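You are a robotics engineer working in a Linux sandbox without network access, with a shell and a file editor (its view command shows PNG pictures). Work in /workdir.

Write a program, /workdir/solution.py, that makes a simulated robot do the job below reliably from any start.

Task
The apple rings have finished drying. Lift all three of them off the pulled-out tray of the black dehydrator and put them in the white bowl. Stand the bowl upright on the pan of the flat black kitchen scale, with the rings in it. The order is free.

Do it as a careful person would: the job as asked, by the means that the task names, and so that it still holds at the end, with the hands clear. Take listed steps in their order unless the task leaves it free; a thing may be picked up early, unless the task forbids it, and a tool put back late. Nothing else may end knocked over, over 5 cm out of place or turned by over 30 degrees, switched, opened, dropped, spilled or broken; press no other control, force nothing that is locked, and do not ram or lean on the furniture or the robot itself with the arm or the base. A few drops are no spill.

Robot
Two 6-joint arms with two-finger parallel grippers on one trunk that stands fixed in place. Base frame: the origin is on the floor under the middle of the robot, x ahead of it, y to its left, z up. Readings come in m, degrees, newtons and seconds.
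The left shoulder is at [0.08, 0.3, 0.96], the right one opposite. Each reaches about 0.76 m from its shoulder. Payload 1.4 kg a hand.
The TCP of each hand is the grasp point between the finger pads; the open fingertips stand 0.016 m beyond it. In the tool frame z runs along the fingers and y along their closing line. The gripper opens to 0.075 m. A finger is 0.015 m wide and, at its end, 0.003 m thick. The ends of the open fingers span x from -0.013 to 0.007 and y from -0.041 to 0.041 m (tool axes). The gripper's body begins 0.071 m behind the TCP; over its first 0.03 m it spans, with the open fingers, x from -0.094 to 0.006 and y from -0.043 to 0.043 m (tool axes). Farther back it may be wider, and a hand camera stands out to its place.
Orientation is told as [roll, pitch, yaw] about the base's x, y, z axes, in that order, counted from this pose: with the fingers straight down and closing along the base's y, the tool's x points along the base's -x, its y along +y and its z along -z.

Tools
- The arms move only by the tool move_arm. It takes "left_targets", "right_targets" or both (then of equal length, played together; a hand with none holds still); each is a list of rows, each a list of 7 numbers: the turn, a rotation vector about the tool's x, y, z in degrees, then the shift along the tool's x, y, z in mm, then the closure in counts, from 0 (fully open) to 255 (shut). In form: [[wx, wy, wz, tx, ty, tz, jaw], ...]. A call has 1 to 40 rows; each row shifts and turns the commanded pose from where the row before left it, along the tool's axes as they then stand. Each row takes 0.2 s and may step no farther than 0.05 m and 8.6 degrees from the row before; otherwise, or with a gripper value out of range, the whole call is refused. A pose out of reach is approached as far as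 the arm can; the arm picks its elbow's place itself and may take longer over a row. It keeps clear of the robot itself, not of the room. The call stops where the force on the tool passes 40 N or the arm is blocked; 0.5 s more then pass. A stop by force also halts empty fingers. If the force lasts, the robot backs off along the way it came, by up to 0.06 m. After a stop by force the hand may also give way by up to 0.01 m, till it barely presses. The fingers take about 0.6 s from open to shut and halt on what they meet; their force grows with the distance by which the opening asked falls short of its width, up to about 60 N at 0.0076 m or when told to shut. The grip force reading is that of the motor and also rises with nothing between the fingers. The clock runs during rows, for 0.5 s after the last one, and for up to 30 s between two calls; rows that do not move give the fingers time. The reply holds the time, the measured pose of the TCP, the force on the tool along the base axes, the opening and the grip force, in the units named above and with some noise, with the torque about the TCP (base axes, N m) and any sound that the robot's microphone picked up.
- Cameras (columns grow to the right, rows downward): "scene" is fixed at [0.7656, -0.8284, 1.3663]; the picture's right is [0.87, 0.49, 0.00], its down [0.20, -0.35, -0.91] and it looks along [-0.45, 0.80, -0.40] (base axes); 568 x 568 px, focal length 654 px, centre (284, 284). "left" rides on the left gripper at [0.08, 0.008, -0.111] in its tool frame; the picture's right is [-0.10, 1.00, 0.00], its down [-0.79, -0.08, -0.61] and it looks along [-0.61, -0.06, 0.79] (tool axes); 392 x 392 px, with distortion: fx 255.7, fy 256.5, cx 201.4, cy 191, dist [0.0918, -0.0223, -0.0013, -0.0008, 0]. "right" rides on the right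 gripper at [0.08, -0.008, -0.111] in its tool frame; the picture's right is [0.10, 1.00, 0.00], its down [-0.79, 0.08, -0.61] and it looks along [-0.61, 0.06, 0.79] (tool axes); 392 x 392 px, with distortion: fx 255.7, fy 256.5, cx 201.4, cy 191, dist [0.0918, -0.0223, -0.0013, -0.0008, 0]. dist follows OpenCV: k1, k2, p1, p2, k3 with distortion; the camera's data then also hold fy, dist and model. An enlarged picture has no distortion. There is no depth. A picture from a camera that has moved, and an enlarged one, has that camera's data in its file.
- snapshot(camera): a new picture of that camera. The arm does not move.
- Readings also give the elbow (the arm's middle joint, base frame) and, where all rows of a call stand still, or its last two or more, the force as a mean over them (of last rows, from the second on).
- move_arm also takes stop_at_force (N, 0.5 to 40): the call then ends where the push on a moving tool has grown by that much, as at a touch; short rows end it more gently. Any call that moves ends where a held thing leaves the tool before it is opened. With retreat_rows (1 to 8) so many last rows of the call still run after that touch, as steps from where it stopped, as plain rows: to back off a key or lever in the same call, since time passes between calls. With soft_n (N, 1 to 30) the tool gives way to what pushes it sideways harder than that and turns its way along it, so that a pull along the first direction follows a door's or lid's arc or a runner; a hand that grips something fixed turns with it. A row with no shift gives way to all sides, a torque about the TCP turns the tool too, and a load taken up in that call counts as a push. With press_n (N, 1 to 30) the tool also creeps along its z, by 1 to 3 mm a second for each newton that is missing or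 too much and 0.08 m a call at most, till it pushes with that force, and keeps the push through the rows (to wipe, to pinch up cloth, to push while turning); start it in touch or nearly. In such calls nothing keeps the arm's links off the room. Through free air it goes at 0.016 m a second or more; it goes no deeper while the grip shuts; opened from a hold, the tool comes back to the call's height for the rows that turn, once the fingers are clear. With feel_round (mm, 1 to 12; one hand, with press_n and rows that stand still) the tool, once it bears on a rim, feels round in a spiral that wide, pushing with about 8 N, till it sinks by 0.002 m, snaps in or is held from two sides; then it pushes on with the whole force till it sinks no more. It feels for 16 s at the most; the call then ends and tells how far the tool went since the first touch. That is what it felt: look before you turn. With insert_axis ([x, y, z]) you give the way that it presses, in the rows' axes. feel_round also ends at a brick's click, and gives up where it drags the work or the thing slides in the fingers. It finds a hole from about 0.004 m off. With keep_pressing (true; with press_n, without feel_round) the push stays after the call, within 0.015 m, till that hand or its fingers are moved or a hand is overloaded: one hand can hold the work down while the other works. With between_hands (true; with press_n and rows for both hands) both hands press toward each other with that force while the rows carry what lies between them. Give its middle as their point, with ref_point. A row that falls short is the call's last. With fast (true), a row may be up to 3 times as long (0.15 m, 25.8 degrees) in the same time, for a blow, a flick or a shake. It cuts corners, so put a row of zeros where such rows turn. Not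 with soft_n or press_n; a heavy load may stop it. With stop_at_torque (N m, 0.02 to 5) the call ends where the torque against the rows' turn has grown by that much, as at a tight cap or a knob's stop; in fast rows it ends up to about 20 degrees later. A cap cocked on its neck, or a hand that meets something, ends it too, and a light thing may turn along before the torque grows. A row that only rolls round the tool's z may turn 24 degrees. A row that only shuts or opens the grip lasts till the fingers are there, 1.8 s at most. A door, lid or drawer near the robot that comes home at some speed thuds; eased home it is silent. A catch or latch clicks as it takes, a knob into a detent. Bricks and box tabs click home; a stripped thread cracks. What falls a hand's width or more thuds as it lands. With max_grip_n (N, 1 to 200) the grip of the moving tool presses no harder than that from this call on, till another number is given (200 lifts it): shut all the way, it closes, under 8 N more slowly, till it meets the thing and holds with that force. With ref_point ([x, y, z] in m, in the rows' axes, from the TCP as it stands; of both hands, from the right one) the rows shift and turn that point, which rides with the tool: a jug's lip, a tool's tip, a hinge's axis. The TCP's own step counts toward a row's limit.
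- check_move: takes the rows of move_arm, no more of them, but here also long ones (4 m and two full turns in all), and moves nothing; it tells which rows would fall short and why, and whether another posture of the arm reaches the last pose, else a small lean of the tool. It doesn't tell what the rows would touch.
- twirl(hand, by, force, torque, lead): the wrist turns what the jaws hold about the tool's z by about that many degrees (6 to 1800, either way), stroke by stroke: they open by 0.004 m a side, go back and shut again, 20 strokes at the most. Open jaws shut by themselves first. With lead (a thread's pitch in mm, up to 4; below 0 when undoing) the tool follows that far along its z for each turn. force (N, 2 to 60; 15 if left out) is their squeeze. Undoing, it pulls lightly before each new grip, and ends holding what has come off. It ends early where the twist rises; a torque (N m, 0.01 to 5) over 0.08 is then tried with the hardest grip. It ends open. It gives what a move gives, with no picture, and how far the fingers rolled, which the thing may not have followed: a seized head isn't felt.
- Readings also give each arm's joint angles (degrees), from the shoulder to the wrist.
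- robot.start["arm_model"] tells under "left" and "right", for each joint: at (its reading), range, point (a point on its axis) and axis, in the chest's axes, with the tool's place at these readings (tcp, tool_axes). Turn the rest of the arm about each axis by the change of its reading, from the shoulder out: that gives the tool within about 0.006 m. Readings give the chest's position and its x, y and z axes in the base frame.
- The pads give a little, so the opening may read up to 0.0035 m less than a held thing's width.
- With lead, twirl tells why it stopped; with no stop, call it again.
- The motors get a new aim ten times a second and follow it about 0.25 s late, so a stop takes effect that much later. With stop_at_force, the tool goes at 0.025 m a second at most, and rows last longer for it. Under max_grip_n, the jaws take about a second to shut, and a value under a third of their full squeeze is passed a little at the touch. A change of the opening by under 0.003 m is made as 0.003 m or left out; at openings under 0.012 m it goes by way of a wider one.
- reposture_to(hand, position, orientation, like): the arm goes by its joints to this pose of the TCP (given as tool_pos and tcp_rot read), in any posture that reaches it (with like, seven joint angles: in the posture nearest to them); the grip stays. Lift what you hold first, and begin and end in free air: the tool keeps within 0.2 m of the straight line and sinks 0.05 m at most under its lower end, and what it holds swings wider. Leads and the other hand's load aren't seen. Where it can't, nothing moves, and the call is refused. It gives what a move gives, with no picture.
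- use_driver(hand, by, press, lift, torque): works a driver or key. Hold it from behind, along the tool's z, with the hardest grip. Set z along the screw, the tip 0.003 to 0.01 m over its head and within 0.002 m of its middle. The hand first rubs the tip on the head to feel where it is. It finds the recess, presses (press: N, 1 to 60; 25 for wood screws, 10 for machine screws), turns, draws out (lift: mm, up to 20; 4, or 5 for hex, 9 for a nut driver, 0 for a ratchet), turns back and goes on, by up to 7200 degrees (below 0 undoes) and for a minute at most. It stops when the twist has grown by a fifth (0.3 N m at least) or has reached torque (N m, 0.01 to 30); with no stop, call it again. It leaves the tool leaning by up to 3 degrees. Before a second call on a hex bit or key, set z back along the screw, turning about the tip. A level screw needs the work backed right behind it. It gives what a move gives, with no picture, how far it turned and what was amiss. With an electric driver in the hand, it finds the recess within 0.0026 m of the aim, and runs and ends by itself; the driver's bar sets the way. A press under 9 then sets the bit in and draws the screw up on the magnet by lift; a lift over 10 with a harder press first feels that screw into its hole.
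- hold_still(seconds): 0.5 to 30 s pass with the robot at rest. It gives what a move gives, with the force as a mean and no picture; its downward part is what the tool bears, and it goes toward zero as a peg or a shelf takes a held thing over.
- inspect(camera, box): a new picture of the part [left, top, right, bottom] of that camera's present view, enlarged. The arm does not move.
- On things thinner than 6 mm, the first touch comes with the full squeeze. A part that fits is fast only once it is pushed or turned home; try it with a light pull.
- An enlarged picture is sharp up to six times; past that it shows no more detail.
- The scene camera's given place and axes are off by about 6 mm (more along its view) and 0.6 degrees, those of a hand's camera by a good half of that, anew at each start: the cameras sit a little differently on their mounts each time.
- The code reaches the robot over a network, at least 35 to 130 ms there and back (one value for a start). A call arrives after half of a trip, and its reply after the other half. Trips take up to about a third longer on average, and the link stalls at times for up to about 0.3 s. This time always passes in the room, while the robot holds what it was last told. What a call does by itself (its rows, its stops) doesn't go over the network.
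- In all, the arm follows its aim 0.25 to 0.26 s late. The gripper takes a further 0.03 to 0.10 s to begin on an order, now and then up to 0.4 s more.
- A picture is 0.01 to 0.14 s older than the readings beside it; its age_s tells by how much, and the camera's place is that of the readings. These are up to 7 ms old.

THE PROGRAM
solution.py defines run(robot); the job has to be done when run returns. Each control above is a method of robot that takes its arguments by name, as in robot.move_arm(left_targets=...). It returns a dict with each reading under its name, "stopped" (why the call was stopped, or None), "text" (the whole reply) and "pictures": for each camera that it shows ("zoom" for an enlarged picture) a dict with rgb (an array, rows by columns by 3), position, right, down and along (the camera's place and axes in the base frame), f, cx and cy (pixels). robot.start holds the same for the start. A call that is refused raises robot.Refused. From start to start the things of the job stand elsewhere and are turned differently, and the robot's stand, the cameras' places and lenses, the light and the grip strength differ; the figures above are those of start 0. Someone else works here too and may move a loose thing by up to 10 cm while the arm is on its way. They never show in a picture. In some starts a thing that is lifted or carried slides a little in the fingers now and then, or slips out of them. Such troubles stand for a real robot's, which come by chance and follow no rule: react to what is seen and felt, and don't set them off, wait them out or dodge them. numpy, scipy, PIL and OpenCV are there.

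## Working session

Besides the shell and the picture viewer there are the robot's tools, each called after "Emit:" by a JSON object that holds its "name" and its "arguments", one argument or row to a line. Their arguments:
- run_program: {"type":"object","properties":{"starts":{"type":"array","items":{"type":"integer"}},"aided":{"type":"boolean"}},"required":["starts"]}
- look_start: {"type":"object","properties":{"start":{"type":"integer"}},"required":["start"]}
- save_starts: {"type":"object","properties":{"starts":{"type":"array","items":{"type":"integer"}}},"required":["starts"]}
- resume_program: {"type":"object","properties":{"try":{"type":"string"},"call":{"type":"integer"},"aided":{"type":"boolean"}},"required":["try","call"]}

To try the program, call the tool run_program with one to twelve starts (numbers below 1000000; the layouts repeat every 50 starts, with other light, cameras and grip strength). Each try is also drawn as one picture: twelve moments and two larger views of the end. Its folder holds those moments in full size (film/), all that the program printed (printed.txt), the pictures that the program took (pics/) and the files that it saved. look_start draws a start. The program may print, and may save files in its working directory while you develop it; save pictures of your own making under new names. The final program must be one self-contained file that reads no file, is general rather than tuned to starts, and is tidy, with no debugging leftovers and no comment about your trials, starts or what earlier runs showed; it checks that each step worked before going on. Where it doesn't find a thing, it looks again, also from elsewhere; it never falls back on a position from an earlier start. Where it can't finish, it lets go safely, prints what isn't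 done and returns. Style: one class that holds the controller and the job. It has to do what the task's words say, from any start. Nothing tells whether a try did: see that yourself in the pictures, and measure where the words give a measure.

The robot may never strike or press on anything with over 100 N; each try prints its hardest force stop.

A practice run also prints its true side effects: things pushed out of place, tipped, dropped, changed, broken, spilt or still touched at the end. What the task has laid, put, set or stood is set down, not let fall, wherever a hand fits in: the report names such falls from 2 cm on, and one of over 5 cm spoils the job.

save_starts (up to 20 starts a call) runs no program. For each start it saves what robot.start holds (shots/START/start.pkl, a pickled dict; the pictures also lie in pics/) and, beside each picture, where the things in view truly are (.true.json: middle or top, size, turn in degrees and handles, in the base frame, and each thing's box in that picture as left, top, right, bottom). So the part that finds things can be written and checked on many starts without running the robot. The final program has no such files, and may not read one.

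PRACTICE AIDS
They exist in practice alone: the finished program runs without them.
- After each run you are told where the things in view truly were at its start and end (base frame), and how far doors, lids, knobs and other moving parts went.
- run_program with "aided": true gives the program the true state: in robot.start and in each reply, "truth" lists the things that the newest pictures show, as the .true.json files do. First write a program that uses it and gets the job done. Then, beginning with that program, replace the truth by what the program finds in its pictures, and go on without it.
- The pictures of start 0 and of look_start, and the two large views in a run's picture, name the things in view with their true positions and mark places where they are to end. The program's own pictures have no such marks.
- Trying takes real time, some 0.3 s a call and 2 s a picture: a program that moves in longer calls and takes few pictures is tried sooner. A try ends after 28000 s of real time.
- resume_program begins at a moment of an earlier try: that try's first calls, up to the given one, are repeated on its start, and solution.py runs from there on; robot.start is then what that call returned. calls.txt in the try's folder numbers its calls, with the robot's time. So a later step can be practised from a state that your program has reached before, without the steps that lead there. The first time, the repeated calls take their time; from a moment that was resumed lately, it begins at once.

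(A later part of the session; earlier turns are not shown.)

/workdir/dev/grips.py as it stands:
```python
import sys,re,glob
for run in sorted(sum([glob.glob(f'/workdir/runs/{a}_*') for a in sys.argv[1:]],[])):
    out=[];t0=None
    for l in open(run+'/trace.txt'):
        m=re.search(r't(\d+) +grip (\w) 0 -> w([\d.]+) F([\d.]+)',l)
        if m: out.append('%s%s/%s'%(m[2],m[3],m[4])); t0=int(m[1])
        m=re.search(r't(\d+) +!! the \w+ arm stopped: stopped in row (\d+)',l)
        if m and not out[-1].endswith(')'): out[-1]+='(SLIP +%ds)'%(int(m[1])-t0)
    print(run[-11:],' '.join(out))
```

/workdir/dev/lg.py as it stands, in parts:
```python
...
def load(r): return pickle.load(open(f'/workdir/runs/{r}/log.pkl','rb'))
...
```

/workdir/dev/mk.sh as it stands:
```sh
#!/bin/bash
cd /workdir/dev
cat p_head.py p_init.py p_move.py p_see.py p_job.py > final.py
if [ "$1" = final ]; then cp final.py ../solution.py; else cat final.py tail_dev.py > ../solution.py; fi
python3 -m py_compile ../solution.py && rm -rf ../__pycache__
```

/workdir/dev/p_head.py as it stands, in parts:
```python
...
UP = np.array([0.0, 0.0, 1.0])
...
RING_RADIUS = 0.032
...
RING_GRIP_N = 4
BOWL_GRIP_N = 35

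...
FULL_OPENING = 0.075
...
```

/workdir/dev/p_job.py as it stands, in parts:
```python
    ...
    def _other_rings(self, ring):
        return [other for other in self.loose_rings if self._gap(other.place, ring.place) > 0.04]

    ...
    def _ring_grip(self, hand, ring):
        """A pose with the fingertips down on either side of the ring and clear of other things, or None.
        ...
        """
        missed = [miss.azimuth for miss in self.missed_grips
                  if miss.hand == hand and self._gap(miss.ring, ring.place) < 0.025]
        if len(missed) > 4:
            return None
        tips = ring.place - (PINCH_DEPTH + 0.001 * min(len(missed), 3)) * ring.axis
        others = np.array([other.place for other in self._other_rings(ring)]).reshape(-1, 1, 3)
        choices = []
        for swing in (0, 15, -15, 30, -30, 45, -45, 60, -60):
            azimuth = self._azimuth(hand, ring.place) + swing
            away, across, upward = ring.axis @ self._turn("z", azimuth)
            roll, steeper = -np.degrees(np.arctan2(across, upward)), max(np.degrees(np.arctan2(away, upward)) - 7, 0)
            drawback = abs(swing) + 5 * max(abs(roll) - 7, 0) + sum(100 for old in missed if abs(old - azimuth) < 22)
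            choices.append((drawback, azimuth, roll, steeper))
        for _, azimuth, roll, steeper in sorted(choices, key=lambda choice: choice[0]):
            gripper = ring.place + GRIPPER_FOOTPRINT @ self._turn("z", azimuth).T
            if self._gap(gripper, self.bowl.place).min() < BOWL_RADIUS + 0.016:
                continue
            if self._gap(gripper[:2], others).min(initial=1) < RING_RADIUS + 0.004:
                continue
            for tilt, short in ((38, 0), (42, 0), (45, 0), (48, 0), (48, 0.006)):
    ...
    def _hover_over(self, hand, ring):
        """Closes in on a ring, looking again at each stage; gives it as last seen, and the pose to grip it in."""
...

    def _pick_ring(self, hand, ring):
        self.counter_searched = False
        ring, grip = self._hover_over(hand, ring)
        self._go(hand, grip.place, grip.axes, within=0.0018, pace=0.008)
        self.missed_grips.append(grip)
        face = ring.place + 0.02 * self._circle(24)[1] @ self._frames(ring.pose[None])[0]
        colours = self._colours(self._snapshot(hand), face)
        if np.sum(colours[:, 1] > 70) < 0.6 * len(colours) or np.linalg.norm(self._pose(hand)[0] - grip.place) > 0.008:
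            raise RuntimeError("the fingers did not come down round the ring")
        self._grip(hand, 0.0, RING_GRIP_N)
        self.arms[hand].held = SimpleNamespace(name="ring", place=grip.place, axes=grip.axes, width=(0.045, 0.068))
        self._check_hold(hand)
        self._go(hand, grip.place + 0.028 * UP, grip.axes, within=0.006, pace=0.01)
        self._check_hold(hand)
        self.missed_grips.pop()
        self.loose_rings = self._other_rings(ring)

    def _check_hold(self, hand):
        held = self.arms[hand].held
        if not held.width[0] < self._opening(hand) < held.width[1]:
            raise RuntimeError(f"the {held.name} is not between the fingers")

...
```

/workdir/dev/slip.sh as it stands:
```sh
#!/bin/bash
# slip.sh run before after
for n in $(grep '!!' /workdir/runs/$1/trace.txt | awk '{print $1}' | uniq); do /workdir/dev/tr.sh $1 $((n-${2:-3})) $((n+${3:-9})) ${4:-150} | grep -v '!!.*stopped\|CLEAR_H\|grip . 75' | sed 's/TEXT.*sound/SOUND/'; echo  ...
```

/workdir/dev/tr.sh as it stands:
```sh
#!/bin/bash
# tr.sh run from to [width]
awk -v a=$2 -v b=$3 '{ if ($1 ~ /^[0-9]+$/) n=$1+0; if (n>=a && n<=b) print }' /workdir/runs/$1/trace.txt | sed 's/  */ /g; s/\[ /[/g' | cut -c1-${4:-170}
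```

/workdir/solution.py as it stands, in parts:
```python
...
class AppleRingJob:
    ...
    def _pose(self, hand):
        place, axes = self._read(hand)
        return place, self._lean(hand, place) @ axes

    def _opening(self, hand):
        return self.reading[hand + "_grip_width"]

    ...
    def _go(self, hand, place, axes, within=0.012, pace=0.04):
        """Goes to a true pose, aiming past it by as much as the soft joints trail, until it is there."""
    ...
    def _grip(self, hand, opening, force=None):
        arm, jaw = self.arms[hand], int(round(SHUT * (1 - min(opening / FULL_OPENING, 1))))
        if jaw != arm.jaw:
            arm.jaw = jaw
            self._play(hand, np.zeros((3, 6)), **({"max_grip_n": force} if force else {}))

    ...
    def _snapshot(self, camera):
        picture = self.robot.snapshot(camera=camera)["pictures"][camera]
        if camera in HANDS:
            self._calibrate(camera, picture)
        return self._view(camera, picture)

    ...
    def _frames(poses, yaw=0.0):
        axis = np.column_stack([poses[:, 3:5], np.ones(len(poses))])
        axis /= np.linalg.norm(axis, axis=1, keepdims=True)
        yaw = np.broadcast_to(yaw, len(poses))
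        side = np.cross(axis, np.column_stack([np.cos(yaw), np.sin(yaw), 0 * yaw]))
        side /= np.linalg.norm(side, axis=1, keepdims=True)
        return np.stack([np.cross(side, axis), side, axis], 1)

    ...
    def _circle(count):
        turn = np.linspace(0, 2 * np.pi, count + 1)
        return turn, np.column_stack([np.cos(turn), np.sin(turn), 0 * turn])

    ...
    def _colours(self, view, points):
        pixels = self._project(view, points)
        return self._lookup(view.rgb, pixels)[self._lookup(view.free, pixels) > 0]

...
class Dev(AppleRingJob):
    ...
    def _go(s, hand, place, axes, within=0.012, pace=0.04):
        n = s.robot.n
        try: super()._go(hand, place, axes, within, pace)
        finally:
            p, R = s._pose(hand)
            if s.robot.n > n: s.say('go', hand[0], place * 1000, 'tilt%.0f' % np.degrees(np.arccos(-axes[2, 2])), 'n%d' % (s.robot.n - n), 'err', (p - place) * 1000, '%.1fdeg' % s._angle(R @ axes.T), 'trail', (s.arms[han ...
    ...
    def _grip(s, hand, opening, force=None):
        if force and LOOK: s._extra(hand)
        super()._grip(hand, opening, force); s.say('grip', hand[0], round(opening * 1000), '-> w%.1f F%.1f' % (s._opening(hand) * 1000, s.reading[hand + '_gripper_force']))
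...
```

```bash
cd /workdir && python3 - <<'EOF'
import json,glob
for s in (0,1,2,3):
    f=glob.glob(f'shots/{s}/pics/*scene*.true.json')
    d=json.load(open(f[0]))
    d=d if isinstance(d,list) else d.get('things',d)
    for t in d:
        if 'ring' in t['name'] or 'tray' in t['name'] or 'drying' in t['name']: print(s,t)
EOF
```

```text
0 {'name': 'apple ring', 'centre': [0.49, 0.145, 0.931], 'size': [0.066, 0.066, 0.006], 'yaw': -90.0, 'tilt': 1, 'foot_top_z': [0.928, 0.935], 'box': [404, 282, 445, 301]}
0 {'name': 'apple ring', 'centre': [0.49, 0.25, 0.931], 'size': [0.066, 0.066, 0.006], 'yaw': -90.0, 'tilt': 1, 'foot_top_z': [0.928, 0.935], 'box': [424, 262, 462, 279]}
0 {'name': 'apple ring', 'centre': [0.475, 0.06, 0.931], 'size': [0.066, 0.066, 0.006], 'yaw': -90.0, 'tilt': 1, 'foot_top_z': [0.927, 0.935], 'box': [376, 298, 420, 320]}
0 {'name': 'bottom drying tray', 'centre': [0.607, 0.15, 0.931], 'size': [0.385, 0.392, 0.011], 'yaw': -180.0, 'tilt': 1, 'foot_top_z': [0.922, 0.941], 'box': [346, 247, 491, 365]}
1 {'name': 'apple ring', 'centre': [0.54, 0.195, 0.931], 'size': [0.066, 0.066, 0.006], 'yaw': -90.0, 'tilt': 1, 'foot_top_z': [0.928, 0.935], 'box': [395, 315, 437, 331]}
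1 {'name': 'apple ring', 'centre': [0.54, 0.3, 0.931], 'size': [0.066, 0.066, 0.006], 'yaw': -90.0, 'tilt': 1, 'foot_top_z': [0.928, 0.935], 'box': [411, 300, 449, 313]}
1 {'name': 'apple ring', 'centre': [0.525, 0.11, 0.931], 'size': [0.066, 0.066, 0.006], 'yaw': -90.0, 'tilt': 1, 'foot_top_z': [0.927, 0.935], 'box': [369, 329, 414, 347]}
1 {'name': 'bottom drying tray', 'centre': [0.657, 0.2, 0.931], 'size': [0.385, 0.392, 0.011], 'yaw': -180.0, 'tilt': 1, 'foot_top_z': [0.922, 0.941], 'box': [352, 289, 490, 382]}
2 {'name': 'apple ring', 'centre': [0.54, 0.195, 0.931], 'size': [0.066, 0.066, 0.006], 'yaw': -90.0, 'tilt': 1, 'foot_top_z': [0.928, 0.935], 'box': [370, 298, 411, 316]}
2 {'name': 'apple ring', 'centre': [0.54, 0.3, 0.931], 'size': [0.066, 0.066, 0.006], 'yaw': -90.0, 'tilt': 1, 'foot_top_z': [0.928, 0.935], 'box': [396, 280, 434, 296]}
2 {'name': 'apple ring', 'centre': [0.525, 0.11, 0.931], 'size': [0.066, 0.066, 0.006], 'yaw': -90.0, 'tilt': 1, 'foot_top_z': [0.927, 0.935], 'box': [337, 312, 381, 332]}
2 {'name': 'bottom drying tray', 'centre': [0.657, 0.2, 0.931], 'size': [0.385, 0.392, 0.011], 'yaw': -180.0, 'tilt': 1, 'foot_top_z': [0.922, 0.941], 'box': [311, 266, 436, 377]}
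3 {'name': 'apple ring', 'centre': [0.54, 0.195, 0.931], 'size': [0.066, 0.066, 0.006], 'yaw': -90.0, 'tilt': 1, 'foot_top_z': [0.928, 0.935], 'box': [150, 416, 210, 454]}
3 {'name': 'apple ring', 'centre': [0.54, 0.3, 0.931], 'size': [0.066, 0.066, 0.006], 'yaw': -90.0, 'tilt': 1, 'foot_top_z': [0.928, 0.935], 'box': [145, 473, 214, 523]}
3 {'name': 'apple ring', 'centre': [0.525, 0.11, 0.931], 'size': [0.066, 0.066, 0.006], 'yaw': -90.0, 'tilt': 1, 'foot_top_z': [0.927, 0.935], 'box': [167, 378, 222, 410]}
3 {'name': 'bottom drying tray', 'centre': [0.657, 0.2, 0.931], 'size': [0.385, 0.392, 0.011], 'yaw': -180.0, 'tilt': 1, 'foot_top_z': [0.922, 0.941], 'box': [0, 350, 264, 568]}
```

```bash
cd /workdir && cat > dev/modes2.py <<'EOF'
import sys,glob,pickle
import numpy as np
out=[]
for run in sorted(sum([glob.glob(f'/workdir/runs/{a}_*') for a in sys.argv[1:]],[])):
    try: L=pickle.load(open(run+'/log.pkl','rb'))
    except Exception as e: continue
    prev={}
    for n,hand,aim,r in L['moves']:
        w=r[hand+'_grip_width']; F=r[hand+'_gripper_force']
        if prev.get(hand,0)>0.072 and 0.05<w<0.067 and F>1:
            fs=[f for f in L['finds'] if f['n']<=n and f['model']=='ring']
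            T=[t for t in fs[-1]['truth'] if t['name']=='apple ring' and 'centre' in t]
            p=np.array(r[hand+'_tool_pos'])
            t=min(T,key=lambda t:np.linalg.norm(np.array(t['centre'])-p)) if T else {}
            rot=r[hand+'_tcp_rot']
            out.append((rot[2],w*1000,F,t.get('turn'),run[-11:]))
        prev[hand]=w
out.sort()
import collections
d=collections.defaultdict(list)
for a,w,F,turn,run in out: d[int(np.floor(a/3)*3)].append('%.0f%s'%(w,'' if not turn else '(%s)'%turn))
for k in sorted(d): print(k,' '.join(d[k]))
EOF
python3 dev/modes2.py 008 009 010 011 012 013 016 017
```

```text
-48 58
-45 60
-33 59 58 58 59 58 57 58
-30 58 58 58 58 59 58 59
-27 58 58 58 58 58 58 57 58 57 58 58 58 57
-24 58 58 59 58 56 58 58 58 59 60
-21 59 59 58 58 60 59 58 59 60 58 59 59 57 59 58 58 59 64
-18 58 58 58 57 58 57 56 58 59 59 58 58 58 58 59 58 58 60 60
-15 56 59 58 58 64 59 59
-12 59 59 58 56 57 59 60 59 58 58 58
-9 64 64 58 58 58 59 64 64 60 64 58 58
-6 58 64 64 64 58 63 60 64 58 59 64 64 58 58 57 64 58
-3 58 64 64 64 64 64
0 64 64 64 64 64 64 64 64 64
3 64 64 64 58
6 64 64 58 58 64 64 64
9 64
27 58
30 58
57 58
```

```bash
cd /workdir/dev && mkdir -p bak1 && cp p_*.py bak1/ && cat sub.py && python3 - <<'EOF'
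import re
p='/workdir/dev/p_job.py'; s=open(p).read()
old=s[s.index("    def _pick_ring(self, hand, ring):"):s.index("    def _check_hold(self, hand):")]
new='''    def _pinch_ring(self, hand, ring):
        """Shuts the fingers on a ring where it lies; gives it as last seen, and the grip."""
        self._grip(hand, FULL_OPENING)
        ring, grip = self._hover_over(hand, ring)
        self._go(hand, grip.place, grip.axes, within=0.0018, pace=0.008)
        self.missed_grips.append(grip)
        face = ring.place + 0.02 * self._circle(24)[1] @ self._frames(ring.pose[None])[0]
        colours = self._colours(self._snapshot(hand), face)
        if np.sum(colours[:, 1] > 70) < 0.6 * len(colours) or np.linalg.norm(self._pose(hand)[0] - grip.place) > 0.008:
            raise RuntimeError("the fingers did not come down round the ring")
        self._grip(hand, 0.0, RING_GRIP_N)
        return ring, grip

    def _pick_ring(self, hand, ring):
        """Lifts a ring.  One that keeps the fingers at its full width sits on two bulges, so it is taken anew."""
        self.counter_searched = False
        ring, grip = self._pinch_ring(hand, ring)
        if self._opening(hand) > 2 * RING_RADIUS - 0.002 and self._ring_grip(hand, ring):
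            ring, grip = self._pinch_ring(hand, ring)
        self.arms[hand].held = SimpleNamespace(name="ring", place=grip.place, axes=grip.axes, width=(0.045, 0.068))
        self._check_hold(hand)
        self._go(hand, grip.place + 0.028 * UP, grip.axes, within=0.006, pace=0.01)
        self._check_hold(hand)
        self.missed_grips.pop()
        self.loose_rings = self._other_rings(ring)

'''
s=s.replace(old,new)
s=s.replace("for swing in (0, 15, -15, 30, -30, 45, -45, 60, -60):","for swing in (0, -12, 12, -23, 23, -35, 35, -47, 47, -60, 60):")
s=s.replace("if abs(old - azimuth) < 22)","if abs(old - azimuth) < 18)")
open(p,'w').write(s)
p='/workdir/dev/p_head.py'; s=open(p).read()
s=s.replace("BOWL_GRIP_N = 35","BOWL_GRIP_N = 60"); open(p,'w').write(s)
EOF
./mk.sh && grep -n "def _pinch_ring" -A28 ../solution.py | head -5
```

```text
def sub(f,*pairs):
    f='/workdir/dev/'+f; s=open(f).read()
    for a,b in zip(pairs[::2],pairs[1::2]):
        assert a in s,(f,a); s=s.replace(a,b)
    open(f,'w').write(s)
def between(f,a,b,new):
    f='/workdir/dev/'+f; s=open(f).read(); i=s.index(a); j=s.index(b,i) if b else len(s)
    open(f,'w').write(s[:i]+new+s[j:])
767:    def _pinch_ring(self, hand, ring):
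768-        """Shuts the fingers on a ring where it lies; gives it as last seen, and the grip."""
769-        self._grip(hand, FULL_OPENING)
770-        ring, grip = self._hover_over(hand, ring)
771-        self._go(hand, grip.place, grip.axes, within=0.0018, pace=0.008)
```

Emit:
{"name": "run_program", "arguments": {
  "starts": [119,125,84,86,89,110,100,103,121,129,170,168],
  "aided": true
}}

```text
start 119: the program ran to its end; ended at 419 s after 335 calls; force stops 0; side effects: none; picture: runs/018_start119/film.png
truly, at the start (base frame, m): apple ring middle [0.59, 0.145, 0.931], turned -90.0 degrees; apple ring middle [0.59, 0.25, 0.931], turned -90.0 degrees; apple ring middle [0.575, 0.06, 0.931], turned -90.0 degrees; used dish middle [0.591, -0.143, 0.944], turned -95.0 degrees; kitchen scale pan top [0.598, -0.33, 0.928], turned -90.0 degrees; kitchen scale tare button middle [0.494, -0.385, 0.929], slid to -0.0 (shut 0.0, open 0.002); kitchen scale middle [0.58, -0.33, 0.919], turned -90.0 degrees; top left unit drawer middle [0.658, 0.38, 0.781], slid to 0.0 (shut 0.0, open 0.475); bottom drying tray middle [0.707, 0.15, 0.931], turned -180.0 degrees; second left unit drawer middle [0.658, 0.38, 0.637], slid to -0.0 (shut 0.0, open 0.475)
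truly, at the end (base frame, m): apple ring middle [0.61, -0.329, 0.945], turned -130.0 degrees; apple ring middle [0.612, -0.331, 0.951], turned -90.0 degrees; used dish middle [0.612, -0.33, 0.962], turned -133.0 degrees; kitchen scale pan top [0.598, -0.33, 0.928], turned -90.0 degrees; kitchen scale tare button middle [0.494, -0.385, 0.929], slid to -0.0 (shut 0.0, open 0.002); kitchen scale middle [0.58, -0.33, 0.919], turned -90.0 degrees
truly, parts that move: kitchen scale tare button slides from 0 (shut) to 2 (open) mm: -0 at the start, -0 to -0 on the way, -0 at the end; top left unit drawer slides from 0 (shut) to 475 (open) mm: 0 at the start, 0 to 0 on the way, 0 at the end; second left unit drawer slides from 0 (shut) to 475 (open) mm: -0 at the start, -0 to -0 on the way, -0 at the end; dehydrator door turns from 0 (shut) to 192 (open) degrees: 192 at the start, 192 to 192 on the way, 192 at the end; left middle cupboard door turns from 0 (shut) to 108 (open) degrees: 0 at the start, 0 to 0 on the way, 0 at the end
Trying again, as the bowl does not sit well in the fingers.
Trying again, as the left arm stopped: stopped in row 3 (left hand): the held thing left the tool; the commanded pose is now the measured one.
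Trying again, as the left arm stopped: stopped in row 9 (left hand): the held thing left the tool; the commanded pose is now the measured one.
calls 335 pics 71 t 415.4 cal [True, True]

start 125: the program ran to its end; ended at 212 s after 142 calls; force stops 0; side effects: none; picture: runs/018_start125/film.png
truly, at the start (base frame, m): apple ring middle [0.59, 0.195, 0.931], turned -90.0 degrees; used dish top [0.487, -0.104, 0.918], turned -1.0 degrees; apple ring middle [0.59, 0.3, 0.931], turned -90.0 degrees; apple ring middle [0.575, 0.11, 0.931], turned -90.0 degrees; used dish middle [0.487, -0.104, 0.944], turned -1.0 degrees; kitchen scale pan top [0.598, -0.28, 0.928], turned -90.0 degrees; kitchen scale tare button middle [0.494, -0.335, 0.929], slid to -0.0 (shut 0.0, open 0.002); kitchen scale middle [0.58, -0.28, 0.919], turned -90.0 degrees; top left unit drawer middle [0.658, 0.43, 0.781], slid to 0.0 (shut 0.0, open 0.475); bottom drying tray middle [0.707, 0.2, 0.931], turned -180.0 degrees; right middle cupboard door middle [0.459, -0.495, 0.511], turned to 0.0 degrees (shut 0.0, open 108.0); second left unit drawer middle [0.658, 0.43, 0.637], slid to -0.0 (shut 0.0, open 0.475)
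truly, at the end (base frame, m): apple ring middle [0.607, -0.282, 0.945], turned -136.0 degrees; apple ring middle [0.607, -0.289, 0.951], turned -142.0 degrees; apple ring middle [0.607, -0.277, 0.939], turned -140.0 degrees; used dish middle [0.605, -0.276, 0.962], turned -26.0 degrees; kitchen scale tare button middle [0.494, -0.335, 0.929], slid to -0.0 (shut 0.0, open 0.002); kitchen scale middle [0.58, -0.28, 0.919], turned -90.0 degrees; bottom drying tray middle [0.707, 0.2, 0.931], turned 180.0 degrees
truly, parts that move: kitchen scale tare button slides from 0 (shut) to 2 (open) mm: -0 at the start, -0 to -0 on the way, -0 at the end; top left unit drawer slides from 0 (shut) to 475 (open) mm: 0 at the start, 0 to 0 on the way, 0 at the end; right middle cupboard door turns from 0 (shut) to 108 (open) degrees: 0 at the start, 0 to 0 on the way, 0 at the end; second left unit drawer slides from 0 (shut) to 475 (open) mm: -0 at the start, -0 to -0 on the way, -0 at the end; dehydrator door turns from 0 (shut) to 192 (open) degrees: 192 at the start, 192 to 192 on the way, 192 at the end; left middle cupboard door turns from 0 (shut) to 108 (open) degrees: 0 at the start, 0 to 0 on the way, 0 at the end
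calls 142 pics 37 t 208.1 cal [True, True]

start 84: the program ran to its end; ended at 224 s after 162 calls; force stops 0; side effects: none; picture: runs/018_start84/film.png
truly, at the start (base frame, m): apple ring middle [0.54, 0.195, 0.931], turned -90.0 degrees; apple ring middle [0.54, 0.3, 0.931], turned -90.0 degrees; apple ring middle [0.525, 0.11, 0.931], turned -90.0 degrees; used dish middle [0.516, -0.104, 0.944], turned -92.0 degrees; kitchen scale pan top [0.548, -0.28, 0.928], turned -90.0 degrees; kitchen scale tare button middle [0.444, -0.335, 0.929], slid to -0.0 (shut 0.0, open 0.002); kitchen scale middle [0.53, -0.28, 0.919], turned -90.0 degrees; top left unit drawer middle [0.608, 0.43, 0.781], slid to 0.0 (shut 0.0, open 0.475); bottom drying tray middle [0.657, 0.2, 0.931], turned -180.0 degrees; second left unit drawer middle [0.608, 0.43, 0.637], slid to -0.0 (shut 0.0, open 0.475); right middle cupboard door middle [0.409, -0.495, 0.511], turned to 0.0 degrees (shut 0.0, open 108.0)
truly, at the end (base frame, m): apple ring middle [0.566, -0.287, 0.945], turned -147.0 degrees; apple ring middle [0.566, -0.29, 0.951], turned -144.0 degrees; apple ring middle [0.566, -0.284, 0.939], turned -149.0 degrees; used dish middle [0.566, -0.282, 0.962], turned -120.0 degrees; kitchen scale pan top [0.548, -0.28, 0.928], turned -90.0 degrees; kitchen scale tare button middle [0.444, -0.335, 0.929], slid to -0.0 (shut 0.0, open 0.002); kitchen scale middle [0.53, -0.28, 0.919], turned -90.0 degrees; bottom drying tray middle [0.657, 0.2, 0.931], turned -180.0 degrees; dehydrator door middle [0.697, 0.2, 1.243], turned to 192.0 degrees (shut 0.0, open 192.0)
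truly, parts that move: kitchen scale tare button slides from 0 (shut) to 2 (open) mm: -0 at the start, -0 to -0 on the way, -0 at the end; top left unit drawer slides from 0 (shut) to 475 (open) mm: 0 at the start, 0 to 0 on the way, 0 at the end; second left unit drawer slides from 0 (shut) to 475 (open) mm: -0 at the start, -0 to -0 on the way, -0 at the end; right middle cupboard door turns from 0 (shut) to 108 (open) degrees: 0 at the start, 0 to 0 on the way, 0 at the end; dehydrator door turns from 0 (shut) to 192 (open) degrees: 192 at the start, 192 to 192 on the way, 192 at the end
Trying again, as the left arm stopped: stopped in row 10 (left hand): the held thing left the tool; the commanded pose is now the measured one.
calls 162 pics 43 t 220.2 cal [True, True]

start 86: the program ran to its end; ended at 208 s after 138 calls; force stops 0; side effects: none; picture: runs/018_start86/film.png
truly, at the start (base frame, m): apple ring middle [0.54, 0.195, 0.931], turned -90.0 degrees; apple ring middle [0.54, 0.3, 0.931], turned -90.0 degrees; apple ring middle [0.525, 0.11, 0.931], turned -90.0 degrees; used dish middle [0.458, -0.094, 0.944], turned -96.0 degrees; kitchen scale pan top [0.548, -0.28, 0.928], turned -90.0 degrees; kitchen scale tare button middle [0.444, -0.335, 0.929], slid to -0.0 (shut 0.0, open 0.002); kitchen scale middle [0.53, -0.28, 0.919], turned -90.0 degrees; top left unit drawer middle [0.608, 0.43, 0.781], slid to 0.0 (shut 0.0, open 0.475); bottom drying tray middle [0.657, 0.2, 0.931], turned -180.0 degrees; second left unit drawer middle [0.608, 0.43, 0.637], slid to -0.0 (shut 0.0, open 0.475); right middle cupboard door middle [0.409, -0.495, 0.511], turned to 0.0 degrees (shut 0.0, open 108.0)
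truly, at the end (base frame, m): apple ring middle [0.562, -0.286, 0.945], turned -141.0 degrees; used dish top [0.561, -0.281, 0.936], turned -126.0 degrees; apple ring middle [0.561, -0.286, 0.951], turned -145.0 degrees; apple ring middle [0.562, -0.282, 0.939], turned -144.0 degrees; used dish middle [0.561, -0.281, 0.962], turned -126.0 degrees; kitchen scale tare button middle [0.444, -0.335, 0.929], slid to -0.0 (shut 0.0, open 0.002); kitchen scale middle [0.53, -0.28, 0.919], turned -90.0 degrees; bottom drying tray middle [0.657, 0.2, 0.931], turned 180.0 degrees
truly, parts that move: kitchen scale tare button slides from 0 (shut) to 2 (open) mm: -0 at the start, -0 to -0 on the way, -0 at the end; top left unit drawer slides from 0 (shut) to 475 (open) mm: 0 at the start, 0 to 0 on the way, 0 at the end; second left unit drawer slides from 0 (shut) to 475 (open) mm: -0 at the start, -0 to -0 on the way, -0 at the end; right middle cupboard door turns from 0 (shut) to 108 (open) degrees: 0 at the start, 0 to 0 on the way, 0 at the end; dehydrator door turns from 0 (shut) to 192 (open) degrees: 192 at the start, 192 to 192 on the way, 192 at the end; left middle cupboard door turns from 0 (shut) to 108 (open) degrees: 0 at the start, 0 to 0 on the way, 0 at the end
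calls 138 pics 37 t 204.8 cal [True, True]

start 89: the program ran to its end; ended at 298 s after 194 calls; force stops 0; side effects: none; picture: runs/018_start89/film.png
truly, at the start (base frame, m): apple ring middle [0.54, 0.195, 0.931], turned -90.0 degrees; apple ring middle [0.54, 0.3, 0.931], turned -90.0 degrees; apple ring middle [0.525, 0.11, 0.931], turned -90.0 degrees; used dish middle [0.539, -0.093, 0.944], turned 3.0 degrees; kitchen scale tare button middle [0.444, -0.335, 0.929], slid to -0.0 (shut 0.0, open 0.002); kitchen scale middle [0.53, -0.28, 0.919], turned -90.0 degrees; top left unit drawer middle [0.608, 0.43, 0.781], slid to 0.0 (shut 0.0, open 0.475); bottom drying tray middle [0.657, 0.2, 0.931], turned -180.0 degrees; second left unit drawer middle [0.608, 0.43, 0.637], slid to -0.0 (shut 0.0, open 0.475); right middle cupboard door middle [0.409, -0.495, 0.511], turned to 0.0 degrees (shut 0.0, open 108.0)
truly, at the end (base frame, m): apple ring middle [0.559, -0.28, 0.945], turned -148.0 degrees; used dish top [0.558, -0.274, 0.936], turned -26.0 degrees; apple ring middle [0.557, -0.284, 0.951], turned -104.0 degrees; apple ring middle [0.559, -0.276, 0.939], turned -152.0 degrees; used dish middle [0.558, -0.274, 0.962], turned -26.0 degrees; kitchen scale tare button middle [0.444, -0.335, 0.929], slid to -0.0 (shut 0.0, open 0.002); kitchen scale middle [0.53, -0.28, 0.919], turned -90.0 degrees; bottom drying tray middle [0.657, 0.2, 0.931], turned 180.0 degrees
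truly, parts that move: kitchen scale tare button slides from 0 (shut) to 2 (open) mm: -0 at the start, -0 to -0 on the way, -0 at the end; top left unit drawer slides from 0 (shut) to 475 (open) mm: 0 at the start, 0 to 0 on the way, 0 at the end; second left unit drawer slides from 0 (shut) to 475 (open) mm: -0 at the start, -0 to -0 on the way, -0 at the end; right middle cupboard door turns from 0 (shut) to 108 (open) degrees: 0 at the start, 0 to 0 on the way, 0 at the end; dehydrator door turns from 0 (shut) to 192 (open) degrees: 192 at the start, 192 to 192 on the way, 192 at the end; left middle cupboard door turns from 0 (shut) to 108 (open) degrees: 0 at the start, 0 to 0 on the way, 0 at the end
Trying again, as the ring is not between the fingers.
calls 194 pics 53 t 294.1 cal [True, True]

start 110: the program ran to its end; ended at 339 s after 239 calls; force stops 0; side effects: none; picture: runs/018_start110/film.png
truly, at the start (base frame, m): apple ring middle [0.59, 0.145, 0.931], turned -90.0 degrees; apple ring middle [0.59, 0.25, 0.931], turned -90.0 degrees; apple ring middle [0.575, 0.06, 0.931], turned -90.0 degrees; used dish middle [0.545, -0.141, 0.944], turned -88.0 degrees; kitchen scale pan top [0.598, -0.33, 0.928], turned -90.0 degrees; kitchen scale tare button middle [0.494, -0.385, 0.929], slid to -0.0 (shut 0.0, open 0.002); kitchen scale middle [0.58, -0.33, 0.919], turned -90.0 degrees; top left unit drawer middle [0.658, 0.38, 0.781], slid to 0.0 (shut 0.0, open 0.475); bottom drying tray middle [0.707, 0.15, 0.931], turned -180.0 degrees; second left unit drawer middle [0.658, 0.38, 0.637], slid to -0.0 (shut 0.0, open 0.475)
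truly, at the end (base frame, m): apple ring middle [0.606, -0.336, 0.945], turned -165.0 degrees; apple ring middle [0.61, -0.342, 0.951], turned -180.0 degrees; used dish middle [0.606, -0.33, 0.962], turned -113.0 degrees; kitchen scale tare button middle [0.494, -0.385, 0.929], slid to -0.0 (shut 0.0, open 0.002); kitchen scale middle [0.58, -0.33, 0.919], turned -90.0 degrees
truly, parts that move: kitchen scale tare button slides from 0 (shut) to 2 (open) mm: -0 at the start, -0 to -0 on the way, -0 at the end; top left unit drawer slides from 0 (shut) to 475 (open) mm: 0 at the start, 0 to 0 on the way, 0 at the end; second left unit drawer slides from 0 (shut) to 475 (open) mm: -0 at the start, -0 to -0 on the way, -0 at the end; dehydrator door turns from 0 (shut) to 192 (open) degrees: 192 at the start, 192 to 192 on the way, 192 at the end; left middle cupboard door turns from 0 (shut) to 108 (open) degrees: 0 at the start, 0 to 0 on the way, 0 at the end
Trying again, as the left arm stopped: stopped in row 3 (left hand): the held thing left the tool; the commanded pose is now the measured one.
Trying again, as the left arm stopped: stopped in row 7 (left hand): the held thing left the tool; the commanded pose is now the measured one.
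calls 239 pics 61 t 336.3 cal [True, True]

start 100: the program ran to its end; ended at 319 s after 255 calls; force stops 0; side effects: none; picture: runs/018_start100/film.png
truly, at the start (base frame, m): apple ring middle [0.49, 0.145, 0.931], turned -90.0 degrees; apple ring middle [0.49, 0.25, 0.931], turned -90.0 degrees; apple ring middle [0.475, 0.06, 0.931], turned -90.0 degrees; used dish middle [0.503, -0.146, 0.944], turned 178.0 degrees; kitchen scale pan top [0.498, -0.33, 0.928], turned -90.0 degrees; kitchen scale tare button middle [0.394, -0.385, 0.929], slid to -0.0 (shut 0.0, open 0.002); kitchen scale middle [0.48, -0.33, 0.919], turned -90.0 degrees; bottom drying tray middle [0.607, 0.15, 0.931], turned -180.0 degrees; top left unit drawer middle [0.558, 0.38, 0.781], slid to 0.0 (shut 0.0, open 0.475); cutting board middle [0.63, 0.525, 0.917], turned -87.0 degrees; dehydrator door middle [0.647, 0.15, 1.243], turned to 192.0 degrees (shut 0.0, open 192.0)
truly, at the end (base frame, m): apple ring middle [0.499, -0.337, 0.951], turned -113.0 degrees; used dish top [0.503, -0.331, 0.936], turned 145.0 degrees; apple ring middle [0.501, -0.337, 0.945], turned -157.0 degrees; apple ring middle [0.503, -0.333, 0.939], turned -158.0 degrees; used dish middle [0.503, -0.331, 0.962], turned 145.0 degrees; kitchen scale pan top [0.498, -0.33, 0.928], turned -90.0 degrees; kitchen scale tare button middle [0.394, -0.385, 0.929], slid to -0.0 (shut 0.0, open 0.002); kitchen scale middle [0.48, -0.33, 0.919], turned -90.0 degrees; bottom drying tray middle [0.607, 0.15, 0.931], turned -180.0 degrees; dehydrator door middle [0.647, 0.15, 1.243], turned to 192.0 degrees (shut 0.0, open 192.0); cutting board middle [0.63, 0.525, 0.917], turned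 -87.0 degrees
truly, parts that move: kitchen scale tare button slides from 0 (shut) to 2 (open) mm: -0 at the start, -0 to -0 on the way, -0 at the end; top left unit drawer slides from 0 (shut) to 475 (open) mm: 0 at the start, 0 to 0 on the way, 0 at the end; dehydrator door turns from 0 (shut) to 192 (open) degrees: 192 at the start, 192 to 192 on the way, 192 at the end; left middle cupboard door turns from 0 (shut) to 108 (open) degrees: 0 at the start, 0 to 0 on the way, 0 at the end; second left unit drawer slides from 0 (shut) to 475 (open) mm: -0 at the start, -0 to -0 on the way, -0 at the end
Trying again, as the left arm stopped: stopped in row 3 (left hand): the held thing left the tool; the commanded pose is now the measured one.
Trying again, as the left arm stopped: stopped in row 6 (left hand): the held thing left the tool; the commanded pose is now the measured one.
calls 255 pics 61 t 315.1 cal [True, True]

start 103: the program ran to its end; ended at 234 s after 168 calls; force stops 0; side effects: none; picture: runs/018_start103/film.png
truly, at the start (base frame, m): apple ring middle [0.54, 0.195, 0.931], turned -90.0 degrees; apple ring middle [0.54, 0.3, 0.931], turned -90.0 degrees; apple ring middle [0.525, 0.11, 0.931], turned -90.0 degrees; used dish middle [0.481, -0.1, 0.944], turned 7.0 degrees; kitchen scale pan top [0.548, -0.28, 0.928], turned -90.0 degrees; kitchen scale tare button middle [0.444, -0.335, 0.929], slid to -0.0 (shut 0.0, open 0.002); kitchen scale middle [0.53, -0.28, 0.919], turned -90.0 degrees; top left unit drawer middle [0.608, 0.43, 0.781], slid to 0.0 (shut 0.0, open 0.475); bottom drying tray middle [0.657, 0.2, 0.931], turned -180.0 degrees; second left unit drawer middle [0.608, 0.43, 0.637], slid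 to -0.0 (shut 0.0, open 0.475); right middle cupboard door middle [0.409, -0.495, 0.511], turned to 0.0 degrees (shut 0.0, open 108.0)
truly, at the end (base frame, m): apple ring middle [0.558, -0.282, 0.945], turned -147.0 degrees; used dish top [0.558, -0.278, 0.936], turned -22.0 degrees; apple ring middle [0.561, -0.289, 0.951], turned -144.0 degrees; apple ring middle [0.558, -0.28, 0.939], turned -139.0 degrees; used dish middle [0.558, -0.278, 0.962], turned -22.0 degrees; kitchen scale pan top [0.548, -0.28, 0.928], turned -90.0 degrees; kitchen scale tare button middle [0.444, -0.335, 0.929], slid to -0.0 (shut 0.0, open 0.002); kitchen scale middle [0.53, -0.28, 0.919], turned -90.0 degrees; bottom drying tray middle [0.657, 0.2, 0.931], turned -180.0 degrees; dehydrator door middle [0.697, 0.2, 1.243], turned to 192.0 degrees (shut 0.0, open 192.0)
truly, parts that move: kitchen scale tare button slides from 0 (shut) to 2 (open) mm: -0 at the start, -0 to -0 on the way, -0 at the end; top left unit drawer slides from 0 (shut) to 475 (open) mm: 0 at the start, 0 to 0 on the way, 0 at the end; second left unit drawer slides from 0 (shut) to 475 (open) mm: -0 at the start, -0 to -0 on the way, -0 at the end; right middle cupboard door turns from 0 (shut) to 108 (open) degrees: 0 at the start, 0 to 0 on the way, 0 at the end; dehydrator door turns from 0 (shut) to 192 (open) degrees: 192 at the start, 192 to 192 on the way, 192 at the end; left middle cupboard door turns from 0 (shut) to 108 (open) degrees: 0 at the start, 0 to 0 on the way, 0 at the end
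Trying again, as the left arm stopped: stopped in row 8 (left hand): the held thing left the tool; the commanded pose is now the measured one.
calls 168 pics 43 t 232.8 cal [True, True]

start 121: the program ran to its end; ended at 182 s after 133 calls; force stops 0; side effects: none; picture: runs/018_start121/film.png
truly, at the start (base frame, m): apple ring middle [0.49, 0.145, 0.931], turned -90.0 degrees; apple ring middle [0.49, 0.25, 0.931], turned -90.0 degrees; apple ring middle [0.475, 0.06, 0.931], turned -90.0 degrees; used dish middle [0.429, -0.149, 0.944], turned 94.0 degrees; kitchen scale pan top [0.498, -0.33, 0.928], turned -90.0 degrees; kitchen scale tare button middle [0.394, -0.385, 0.929], slid to -0.0 (shut 0.0, open 0.002); kitchen scale middle [0.48, -0.33, 0.919], turned -90.0 degrees; bottom drying tray middle [0.607, 0.15, 0.931], turned -180.0 degrees; top left unit drawer middle [0.558, 0.38, 0.781], slid to 0.0 (shut 0.0, open 0.475); cutting board middle [0.63, 0.525, 0.917], turned -87.0 degrees; dehydrator door middle [0.647, 0.15, 1.243], turned to 192.0 degrees (shut 0.0, open 192.0)
truly, at the end (base frame, m): apple ring middle [0.508, -0.332, 0.939], turned -155.0 degrees; apple ring middle [0.505, -0.339, 0.951], turned -158.0 degrees; apple ring middle [0.506, -0.336, 0.945], turned -158.0 degrees; used dish middle [0.508, -0.331, 0.962], turned 63.0 degrees; kitchen scale tare button middle [0.394, -0.385, 0.929], slid to -0.0 (shut 0.0, open 0.002); kitchen scale middle [0.48, -0.33, 0.919], turned -90.0 degrees; bottom drying tray middle [0.607, 0.15, 0.931], turned -180.0 degrees; dehydrator door middle [0.647, 0.15, 1.243], turned to 192.0 degrees (shut 0.0, open 192.0); cutting board middle [0.63, 0.525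, 0.917], turned -87.0 degrees
truly, parts that move: kitchen scale tare button slides from 0 (shut) to 2 (open) mm: -0 at the start, -0 to -0 on the way, -0 at the end; top left unit drawer slides from 0 (shut) to 475 (open) mm: 0 at the start, 0 to 0 on the way, 0 at the end; dehydrator door turns from 0 (shut) to 192 (open) degrees: 192 at the start, 192 to 192 on the way, 192 at the end; second left unit drawer slides from 0 (shut) to 475 (open) mm: -0 at the start, -0 to -0 on the way, -0 at the end; left middle cupboard door turns from 0 (shut) to 108 (open) degrees: 0 at the start, 0 to 0 on the way, 0 at the end
calls 133 pics 35 t 178.8 cal [True, True]

start 129: the program ran to its end; ended at 224 s after 158 calls; force stops 0; side effects: none; picture: runs/018_start129/film.png
truly, at the start (base frame, m): apple ring middle [0.59, 0.145, 0.931], turned -90.0 degrees; used dish top [0.486, -0.145, 0.918], turned -85.0 degrees; apple ring middle [0.59, 0.25, 0.931], turned -90.0 degrees; apple ring middle [0.575, 0.06, 0.931], turned -90.0 degrees; used dish middle [0.486, -0.145, 0.944], turned -85.0 degrees; kitchen scale pan top [0.598, -0.33, 0.928], turned -90.0 degrees; kitchen scale tare button middle [0.494, -0.385, 0.929], slid to -0.0 (shut 0.0, open 0.002); kitchen scale middle [0.58, -0.33, 0.919], turned -90.0 degrees; top left unit drawer middle [0.658, 0.38, 0.781], slid to 0.0 (shut 0.0, open 0.475); bottom drying tray middle [0.707, 0.15, 0.931], turned -180.0 degrees; second left unit drawer middle [0.658, 0.38, 0.637], slid to -0.0 (shut 0.0, open 0.475)
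truly, at the end (base frame, m): apple ring middle [0.608, -0.336, 0.945], turned -139.0 degrees; used dish top [0.61, -0.33, 0.936], turned -117.0 degrees; apple ring middle [0.609, -0.344, 0.951], turned -143.0 degrees; apple ring middle [0.609, -0.332, 0.939], turned -145.0 degrees; used dish middle [0.61, -0.33, 0.962], turned -117.0 degrees; kitchen scale pan top [0.598, -0.33, 0.928], turned -90.0 degrees; kitchen scale tare button middle [0.494, -0.385, 0.929], slid to -0.0 (shut 0.0, open 0.002); kitchen scale middle [0.58, -0.33, 0.919], turned -90.0 degrees
truly, parts that move: kitchen scale tare button slides from 0 (shut) to 2 (open) mm: -0 at the start, -0 to -0 on the way, -0 at the end; top left unit drawer slides from 0 (shut) to 475 (open) mm: 0 at the start, 0 to 0 on the way, 0 at the end; second left unit drawer slides from 0 (shut) to 475 (open) mm: -0 at the start, -0 to -0 on the way, -0 at the end; dehydrator door turns from 0 (shut) to 192 (open) degrees: 192 at the start, 192 to 192 on the way, 192 at the end; left middle cupboard door turns from 0 (shut) to 108 (open) degrees: 0 at the start, 0 to 0 on the way, 0 at the end
calls 158 pics 40 t 220.3 cal [True, True]

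start 170: the program ran to its end; ended at 216 s after 148 calls; force stops 0; side effects: none; picture: runs/018_start170/film.png
truly, at the start (base frame, m): apple ring middle [0.54, 0.245, 0.931], turned -90.0 degrees; apple ring middle [0.54, 0.35, 0.931], turned -90.0 degrees; apple ring middle [0.525, 0.16, 0.931], turned -90.0 degrees; used dish middle [0.541, -0.041, 0.944], turned -5.0 degrees; kitchen scale pan top [0.548, -0.23, 0.928], turned -90.0 degrees; kitchen scale tare button middle [0.444, -0.285, 0.929], slid to -0.0 (shut 0.0, open 0.002); kitchen scale middle [0.53, -0.23, 0.919], turned -90.0 degrees; bottom drying tray middle [0.657, 0.25, 0.931], turned -180.0 degrees; top left unit drawer middle [0.608, 0.48, 0.781], slid to 0.0 (shut 0.0, open 0.475); right middle cupboard door middle [0.409, -0.445, 0.511], turned to 0.0 degrees (shut 0.0, open 108.0); second left unit drawer middle [0.608, 0.48, 0.637], slid to -0.0 (shut 0.0, open 0.475)
truly, at the end (base frame, m): apple ring middle [0.551, -0.243, 0.951], turned -134.0 degrees; used dish middle [0.551, -0.233, 0.962], turned -33.0 degrees; kitchen scale tare button middle [0.444, -0.285, 0.929], slid to -0.0 (shut 0.0, open 0.002); kitchen scale middle [0.53, -0.23, 0.919], turned -90.0 degrees; bottom drying tray middle [0.657, 0.25, 0.931], turned 180.0 degrees; dehydrator door middle [0.697, 0.25, 1.243], turned to 192.0 degrees (shut 0.0, open 192.0)
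truly, parts that move: kitchen scale tare button slides from 0 (shut) to 2 (open) mm: -0 at the start, -0 to -0 on the way, -0 at the end; top left unit drawer slides from 0 (shut) to 475 (open) mm: 0 at the start, 0 to 0 on the way, 0 at the end; right middle cupboard door turns from 0 (shut) to 108 (open) degrees: 0 at the start, 0 to 0 on the way, 0 at the end; second left unit drawer slides from 0 (shut) to 475 (open) mm: -0 at the start, -0 to -0 on the way, -0 at the end; dehydrator door turns from 0 (shut) to 192 (open) degrees: 192 at the start, 192 to 192 on the way, 192 at the end
calls 148 pics 40 t 211.7 cal [True, True]

start 168: the program ran to its end; ended at 222 s after 168 calls; force stops 0; side effects: none; picture: runs/018_start168/film.png
truly, at the start (base frame, m): apple ring middle [0.59, 0.245, 0.931], turned -90.0 degrees; apple ring middle [0.59, 0.35, 0.931], turned -90.0 degrees; apple ring middle [0.575, 0.16, 0.931], turned -90.0 degrees; used dish middle [0.525, -0.05, 0.944], turned -95.0 degrees; kitchen scale pan top [0.598, -0.23, 0.928], turned -90.0 degrees; kitchen scale tare button middle [0.494, -0.285, 0.929], slid to -0.0 (shut 0.0, open 0.002); kitchen scale middle [0.58, -0.23, 0.919], turned -90.0 degrees; bottom drying tray middle [0.707, 0.25, 0.931], turned -180.0 degrees; top left unit drawer middle [0.658, 0.48, 0.781], slid to 0.0 (shut 0.0, open 0.475); right middle cupboard door middle [0.459, -0.445, 0.511], turned to 0.0 degrees (shut 0.0, open 108.0)
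truly, at the end (base frame, m): apple ring middle [0.599, -0.235, 0.945], turned -135.0 degrees; apple ring middle [0.603, -0.244, 0.951], turned -134.0 degrees; apple ring middle [0.599, -0.233, 0.939], turned -132.0 degrees; used dish middle [0.599, -0.231, 0.962], turned -123.0 degrees; kitchen scale tare button middle [0.494, -0.285, 0.929], slid to -0.0 (shut 0.0, open 0.002); kitchen scale middle [0.58, -0.23, 0.919], turned -90.0 degrees; bottom drying tray middle [0.707, 0.25, 0.931], turned 180.0 degrees
truly, parts that move: kitchen scale tare button slides from 0 (shut) to 2 (open) mm: -0 at the start, -0 to -0 on the way, -0 at the end; top left unit drawer slides from 0 (shut) to 475 (open) mm: 0 at the start, 0 to 0 on the way, 0 at the end; right middle cupboard door turns from 0 (shut) to 108 (open) degrees: 0 at the start, 0 to 0 on the way, 0 at the end; dehydrator door turns from 0 (shut) to 192 (open) degrees: 192 at the start, 192 to 192 on the way, 192 at the end; left middle cupboard door turns from 0 (shut) to 108 (open) degrees: 0 at the start, 0 to 0 on the way, 0 at the end; second left unit drawer slides from 0 (shut) to 475 (open) mm: -0 at the start, -0 to -0 on the way, -0 at the end
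calls 168 pics 40 t 218.8 cal [True, True]
```

```bash
cd /workdir && python3 dev/grips.py 018; for r in 119 84 110 100 103; do echo "== $r"; dev/slip.sh 018_start$r 4 0 170 | grep -v TEXT; done
```

```text
18_start100 r10.6/60.5 l58.2/5.0 l58.2/5.1(SLIP +3s) l63.3/4.5 l63.8/4.1(SLIP +4s) l63.6/3.5 l58.2/5.2 l63.6/2.7 l57.1/8.6 r10.1/60.5
18_start103 l58.4/5.1 l58.4/4.7 l63.6/3.3 l58.8/4.5(SLIP +6s) l57.6/7.4 r11.6/50.7
18_start110 r10.3/53.7 l58.4/5.5 l58.5/5.2(SLIP +2s) l63.8/4.5 l63.7/4.6 l63.2/5.2 l58.4/5.2(SLIP +6s) l57.1/18.5 r10.4/53.8
18_start119 r10.9/50.0 r11.6/50.1 l58.5/4.7(SLIP +2s) l63.9/3.7 l63.9/3.4 l59.2/2.7 l63.6/3.4 l58.1/4.8(SLIP +6s) l63.6/3.3 l57.5/7.4 r10.5/49.9
18_start121 l58.4/5.3 l56.8/1.4 l58.4/5.8 r10.2/54.5
18_start125 l59.8/2.8 l58.7/5.8 l63.4/5.6 l58.9/5.4 r10.1/49.6
18_start129 l58.2/4.4 l58.2/5.1 l63.7/3.7 l57.3/7.0 r10.1/49.6
18_start168 l58.7/4.5 l59.2/3.3 l63.6/4.0 l59.2/3.5 r11.4/57.5
18_start170 l57.3/6.7 l63.0/3.9 l58.2/4.4 l58.4/4.2 r11.5/51.6
018_start84 l58.4/5.2 l57.1/8.3 l63.7/3.5 l57.4/7.6(SLIP +7s) l59.1/2.9 r11.6/57.8
018_start86 l59.5/2.8 l58.6/6.2 l63.6/3.7 l57.6/8.3 r10.3/57.4
018_start89 l59.7/2.3 r10.3/58.2 l59.3/3.4 l0.0/44.1 l63.5/3.6 l57.8/8.2 r10.3/57.7
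== 119
30 t47 go r [511.1 -164.5 992.7] tilt12 n2 err [1.2 0.8 -2.9] 0.3deg trail [6.1 4. 23.1] w10.5
32 t50 go r [438. -144.3 997.7] tilt7 n2 err [0.2 -0.3 2.8] 0.4deg trail [5.5 5.1 13.4] w10.5
33 t50 !! the bowl does not sit well in the fingers
33 t50 !! the bowl does not sit well in the fingers
---
89 t131 FIND l ring [595.7 148.2 930.4] s0.96 tilt[1.5 -0.4] e[5.7 3.2 -3.6]; [578.9 63.4 928.5] s0.95 tilt[0.4 -0.3] e[3.9 3.4 -5.5];
90 t133 go l [573. 66. 939.4] tilt38 n1 err [-0.2 0.2 0.8] 0.1deg trail [2. 3.3 -6.2] w75.1
92 t135 grip l 0 -> w58.5 F4.7
93 t137 go l [573. 66. 967.4] tilt38 n1 err [-1.6 1.5 -4.7] 0.4deg trail [0. 0. 0.] w44.2
---
217 t269 grip l 0 -> w58.1 F4.8
220 t272 go l [586.9 256.4 967.3] tilt38 n3 err [0.4 0.4 -3.5] 0.3deg trail [-0.1 -2.6 8.9] w58.1
220 t272 _PUT_RING left
221 t275 go l [587.3 55.2 972.8] tilt40 n1 err [1.2 -0.1 13.6] 1.3deg trail [0. 0. 0.] w35.7
---
== 84
92 t114 grip l 0 -> w57.4 F7.6
95 t117 go l [534.7 303. 976.5] tilt38 n3 err [2.2 -1.3 3.1] 0.5deg trail [1.7 0.7 7.9] w57.4
95 t117 _PUT_RING left
96 t121 go l [536.9 55.3 987.3] tilt40 n1 err [0. 0.8 11.1] 1.5deg trail [0. 0. 0.] w41.6
---
== 110
84 t118 go l [585. 149.1 946.3] tilt38 n2 err [-0.3 1. 1.2] 0.4deg trail [1. -0.3 2.2] w75.0
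86 t121 grip l 0 -> w58.5 F5.2
87 t123 go l [585. 149.1 974.3] tilt38 n1 err [-1.1 0. 2.6] 0.3deg trail [0. 0. 0.] w35.4
---
169 t226 grip l 0 -> w58.4 F5.2
171 t228 go l [584.8 253.8 972.1] tilt38 n2 err [-0.7 -0.1 -4. ] 0.7deg trail [2.3 -0.6 4.2] w58.4
171 t228 _PUT_RING left
172 t232 go l [584.1 54.4 980.5] tilt40 n1 err [-0.1 26.4 5.7] 1.1deg trail [0. 0. 0.] w30.6
---
== 100
78 t102 go l [485.5 144.3 946.5] tilt38 n5 err [1.7 0.1 0.5] 0.6deg trail [-7.3 1.9 -8.3] w75.0
80 t104 grip l 0 -> w58.2 F5.1
82 t107 go l [485.5 144.3 974.5] tilt38 n2 err [0.1 -1.9 2.4] 0.6deg trail [0. 0. 0.] w49.6
---
121 t148 grip l 0 -> w63.8 F4.1
123 t150 go l [482.1 139.4 973. ] tilt38 n2 err [-1.4 -1.2 -2.8] 0.7deg trail [2.5 -2.2 9.6] w63.8
123 t150 _PUT_RING left
124 t152 go l [480.7 59.2 980.3] tilt40 n1 err [2.4 17.4 9.6] 7.1deg trail [0. 0. 0.] w47.3
---
== 103
96 t120 grip l 0 -> w58.8 F4.5
98 t123 go l [536.2 301.3 965.9] tilt38 n2 err [-0.4 -2.7 -2.2] 1.1deg trail [1.3 -0.8 8.9] w58.8
98 t123 _PUT_RING left
99 t126 go l [535.8 66.2 976. ] tilt40 n1 err [2.4 56.1 7.1] 1.3deg trail [0. 0. 0.] w30.4
---
```

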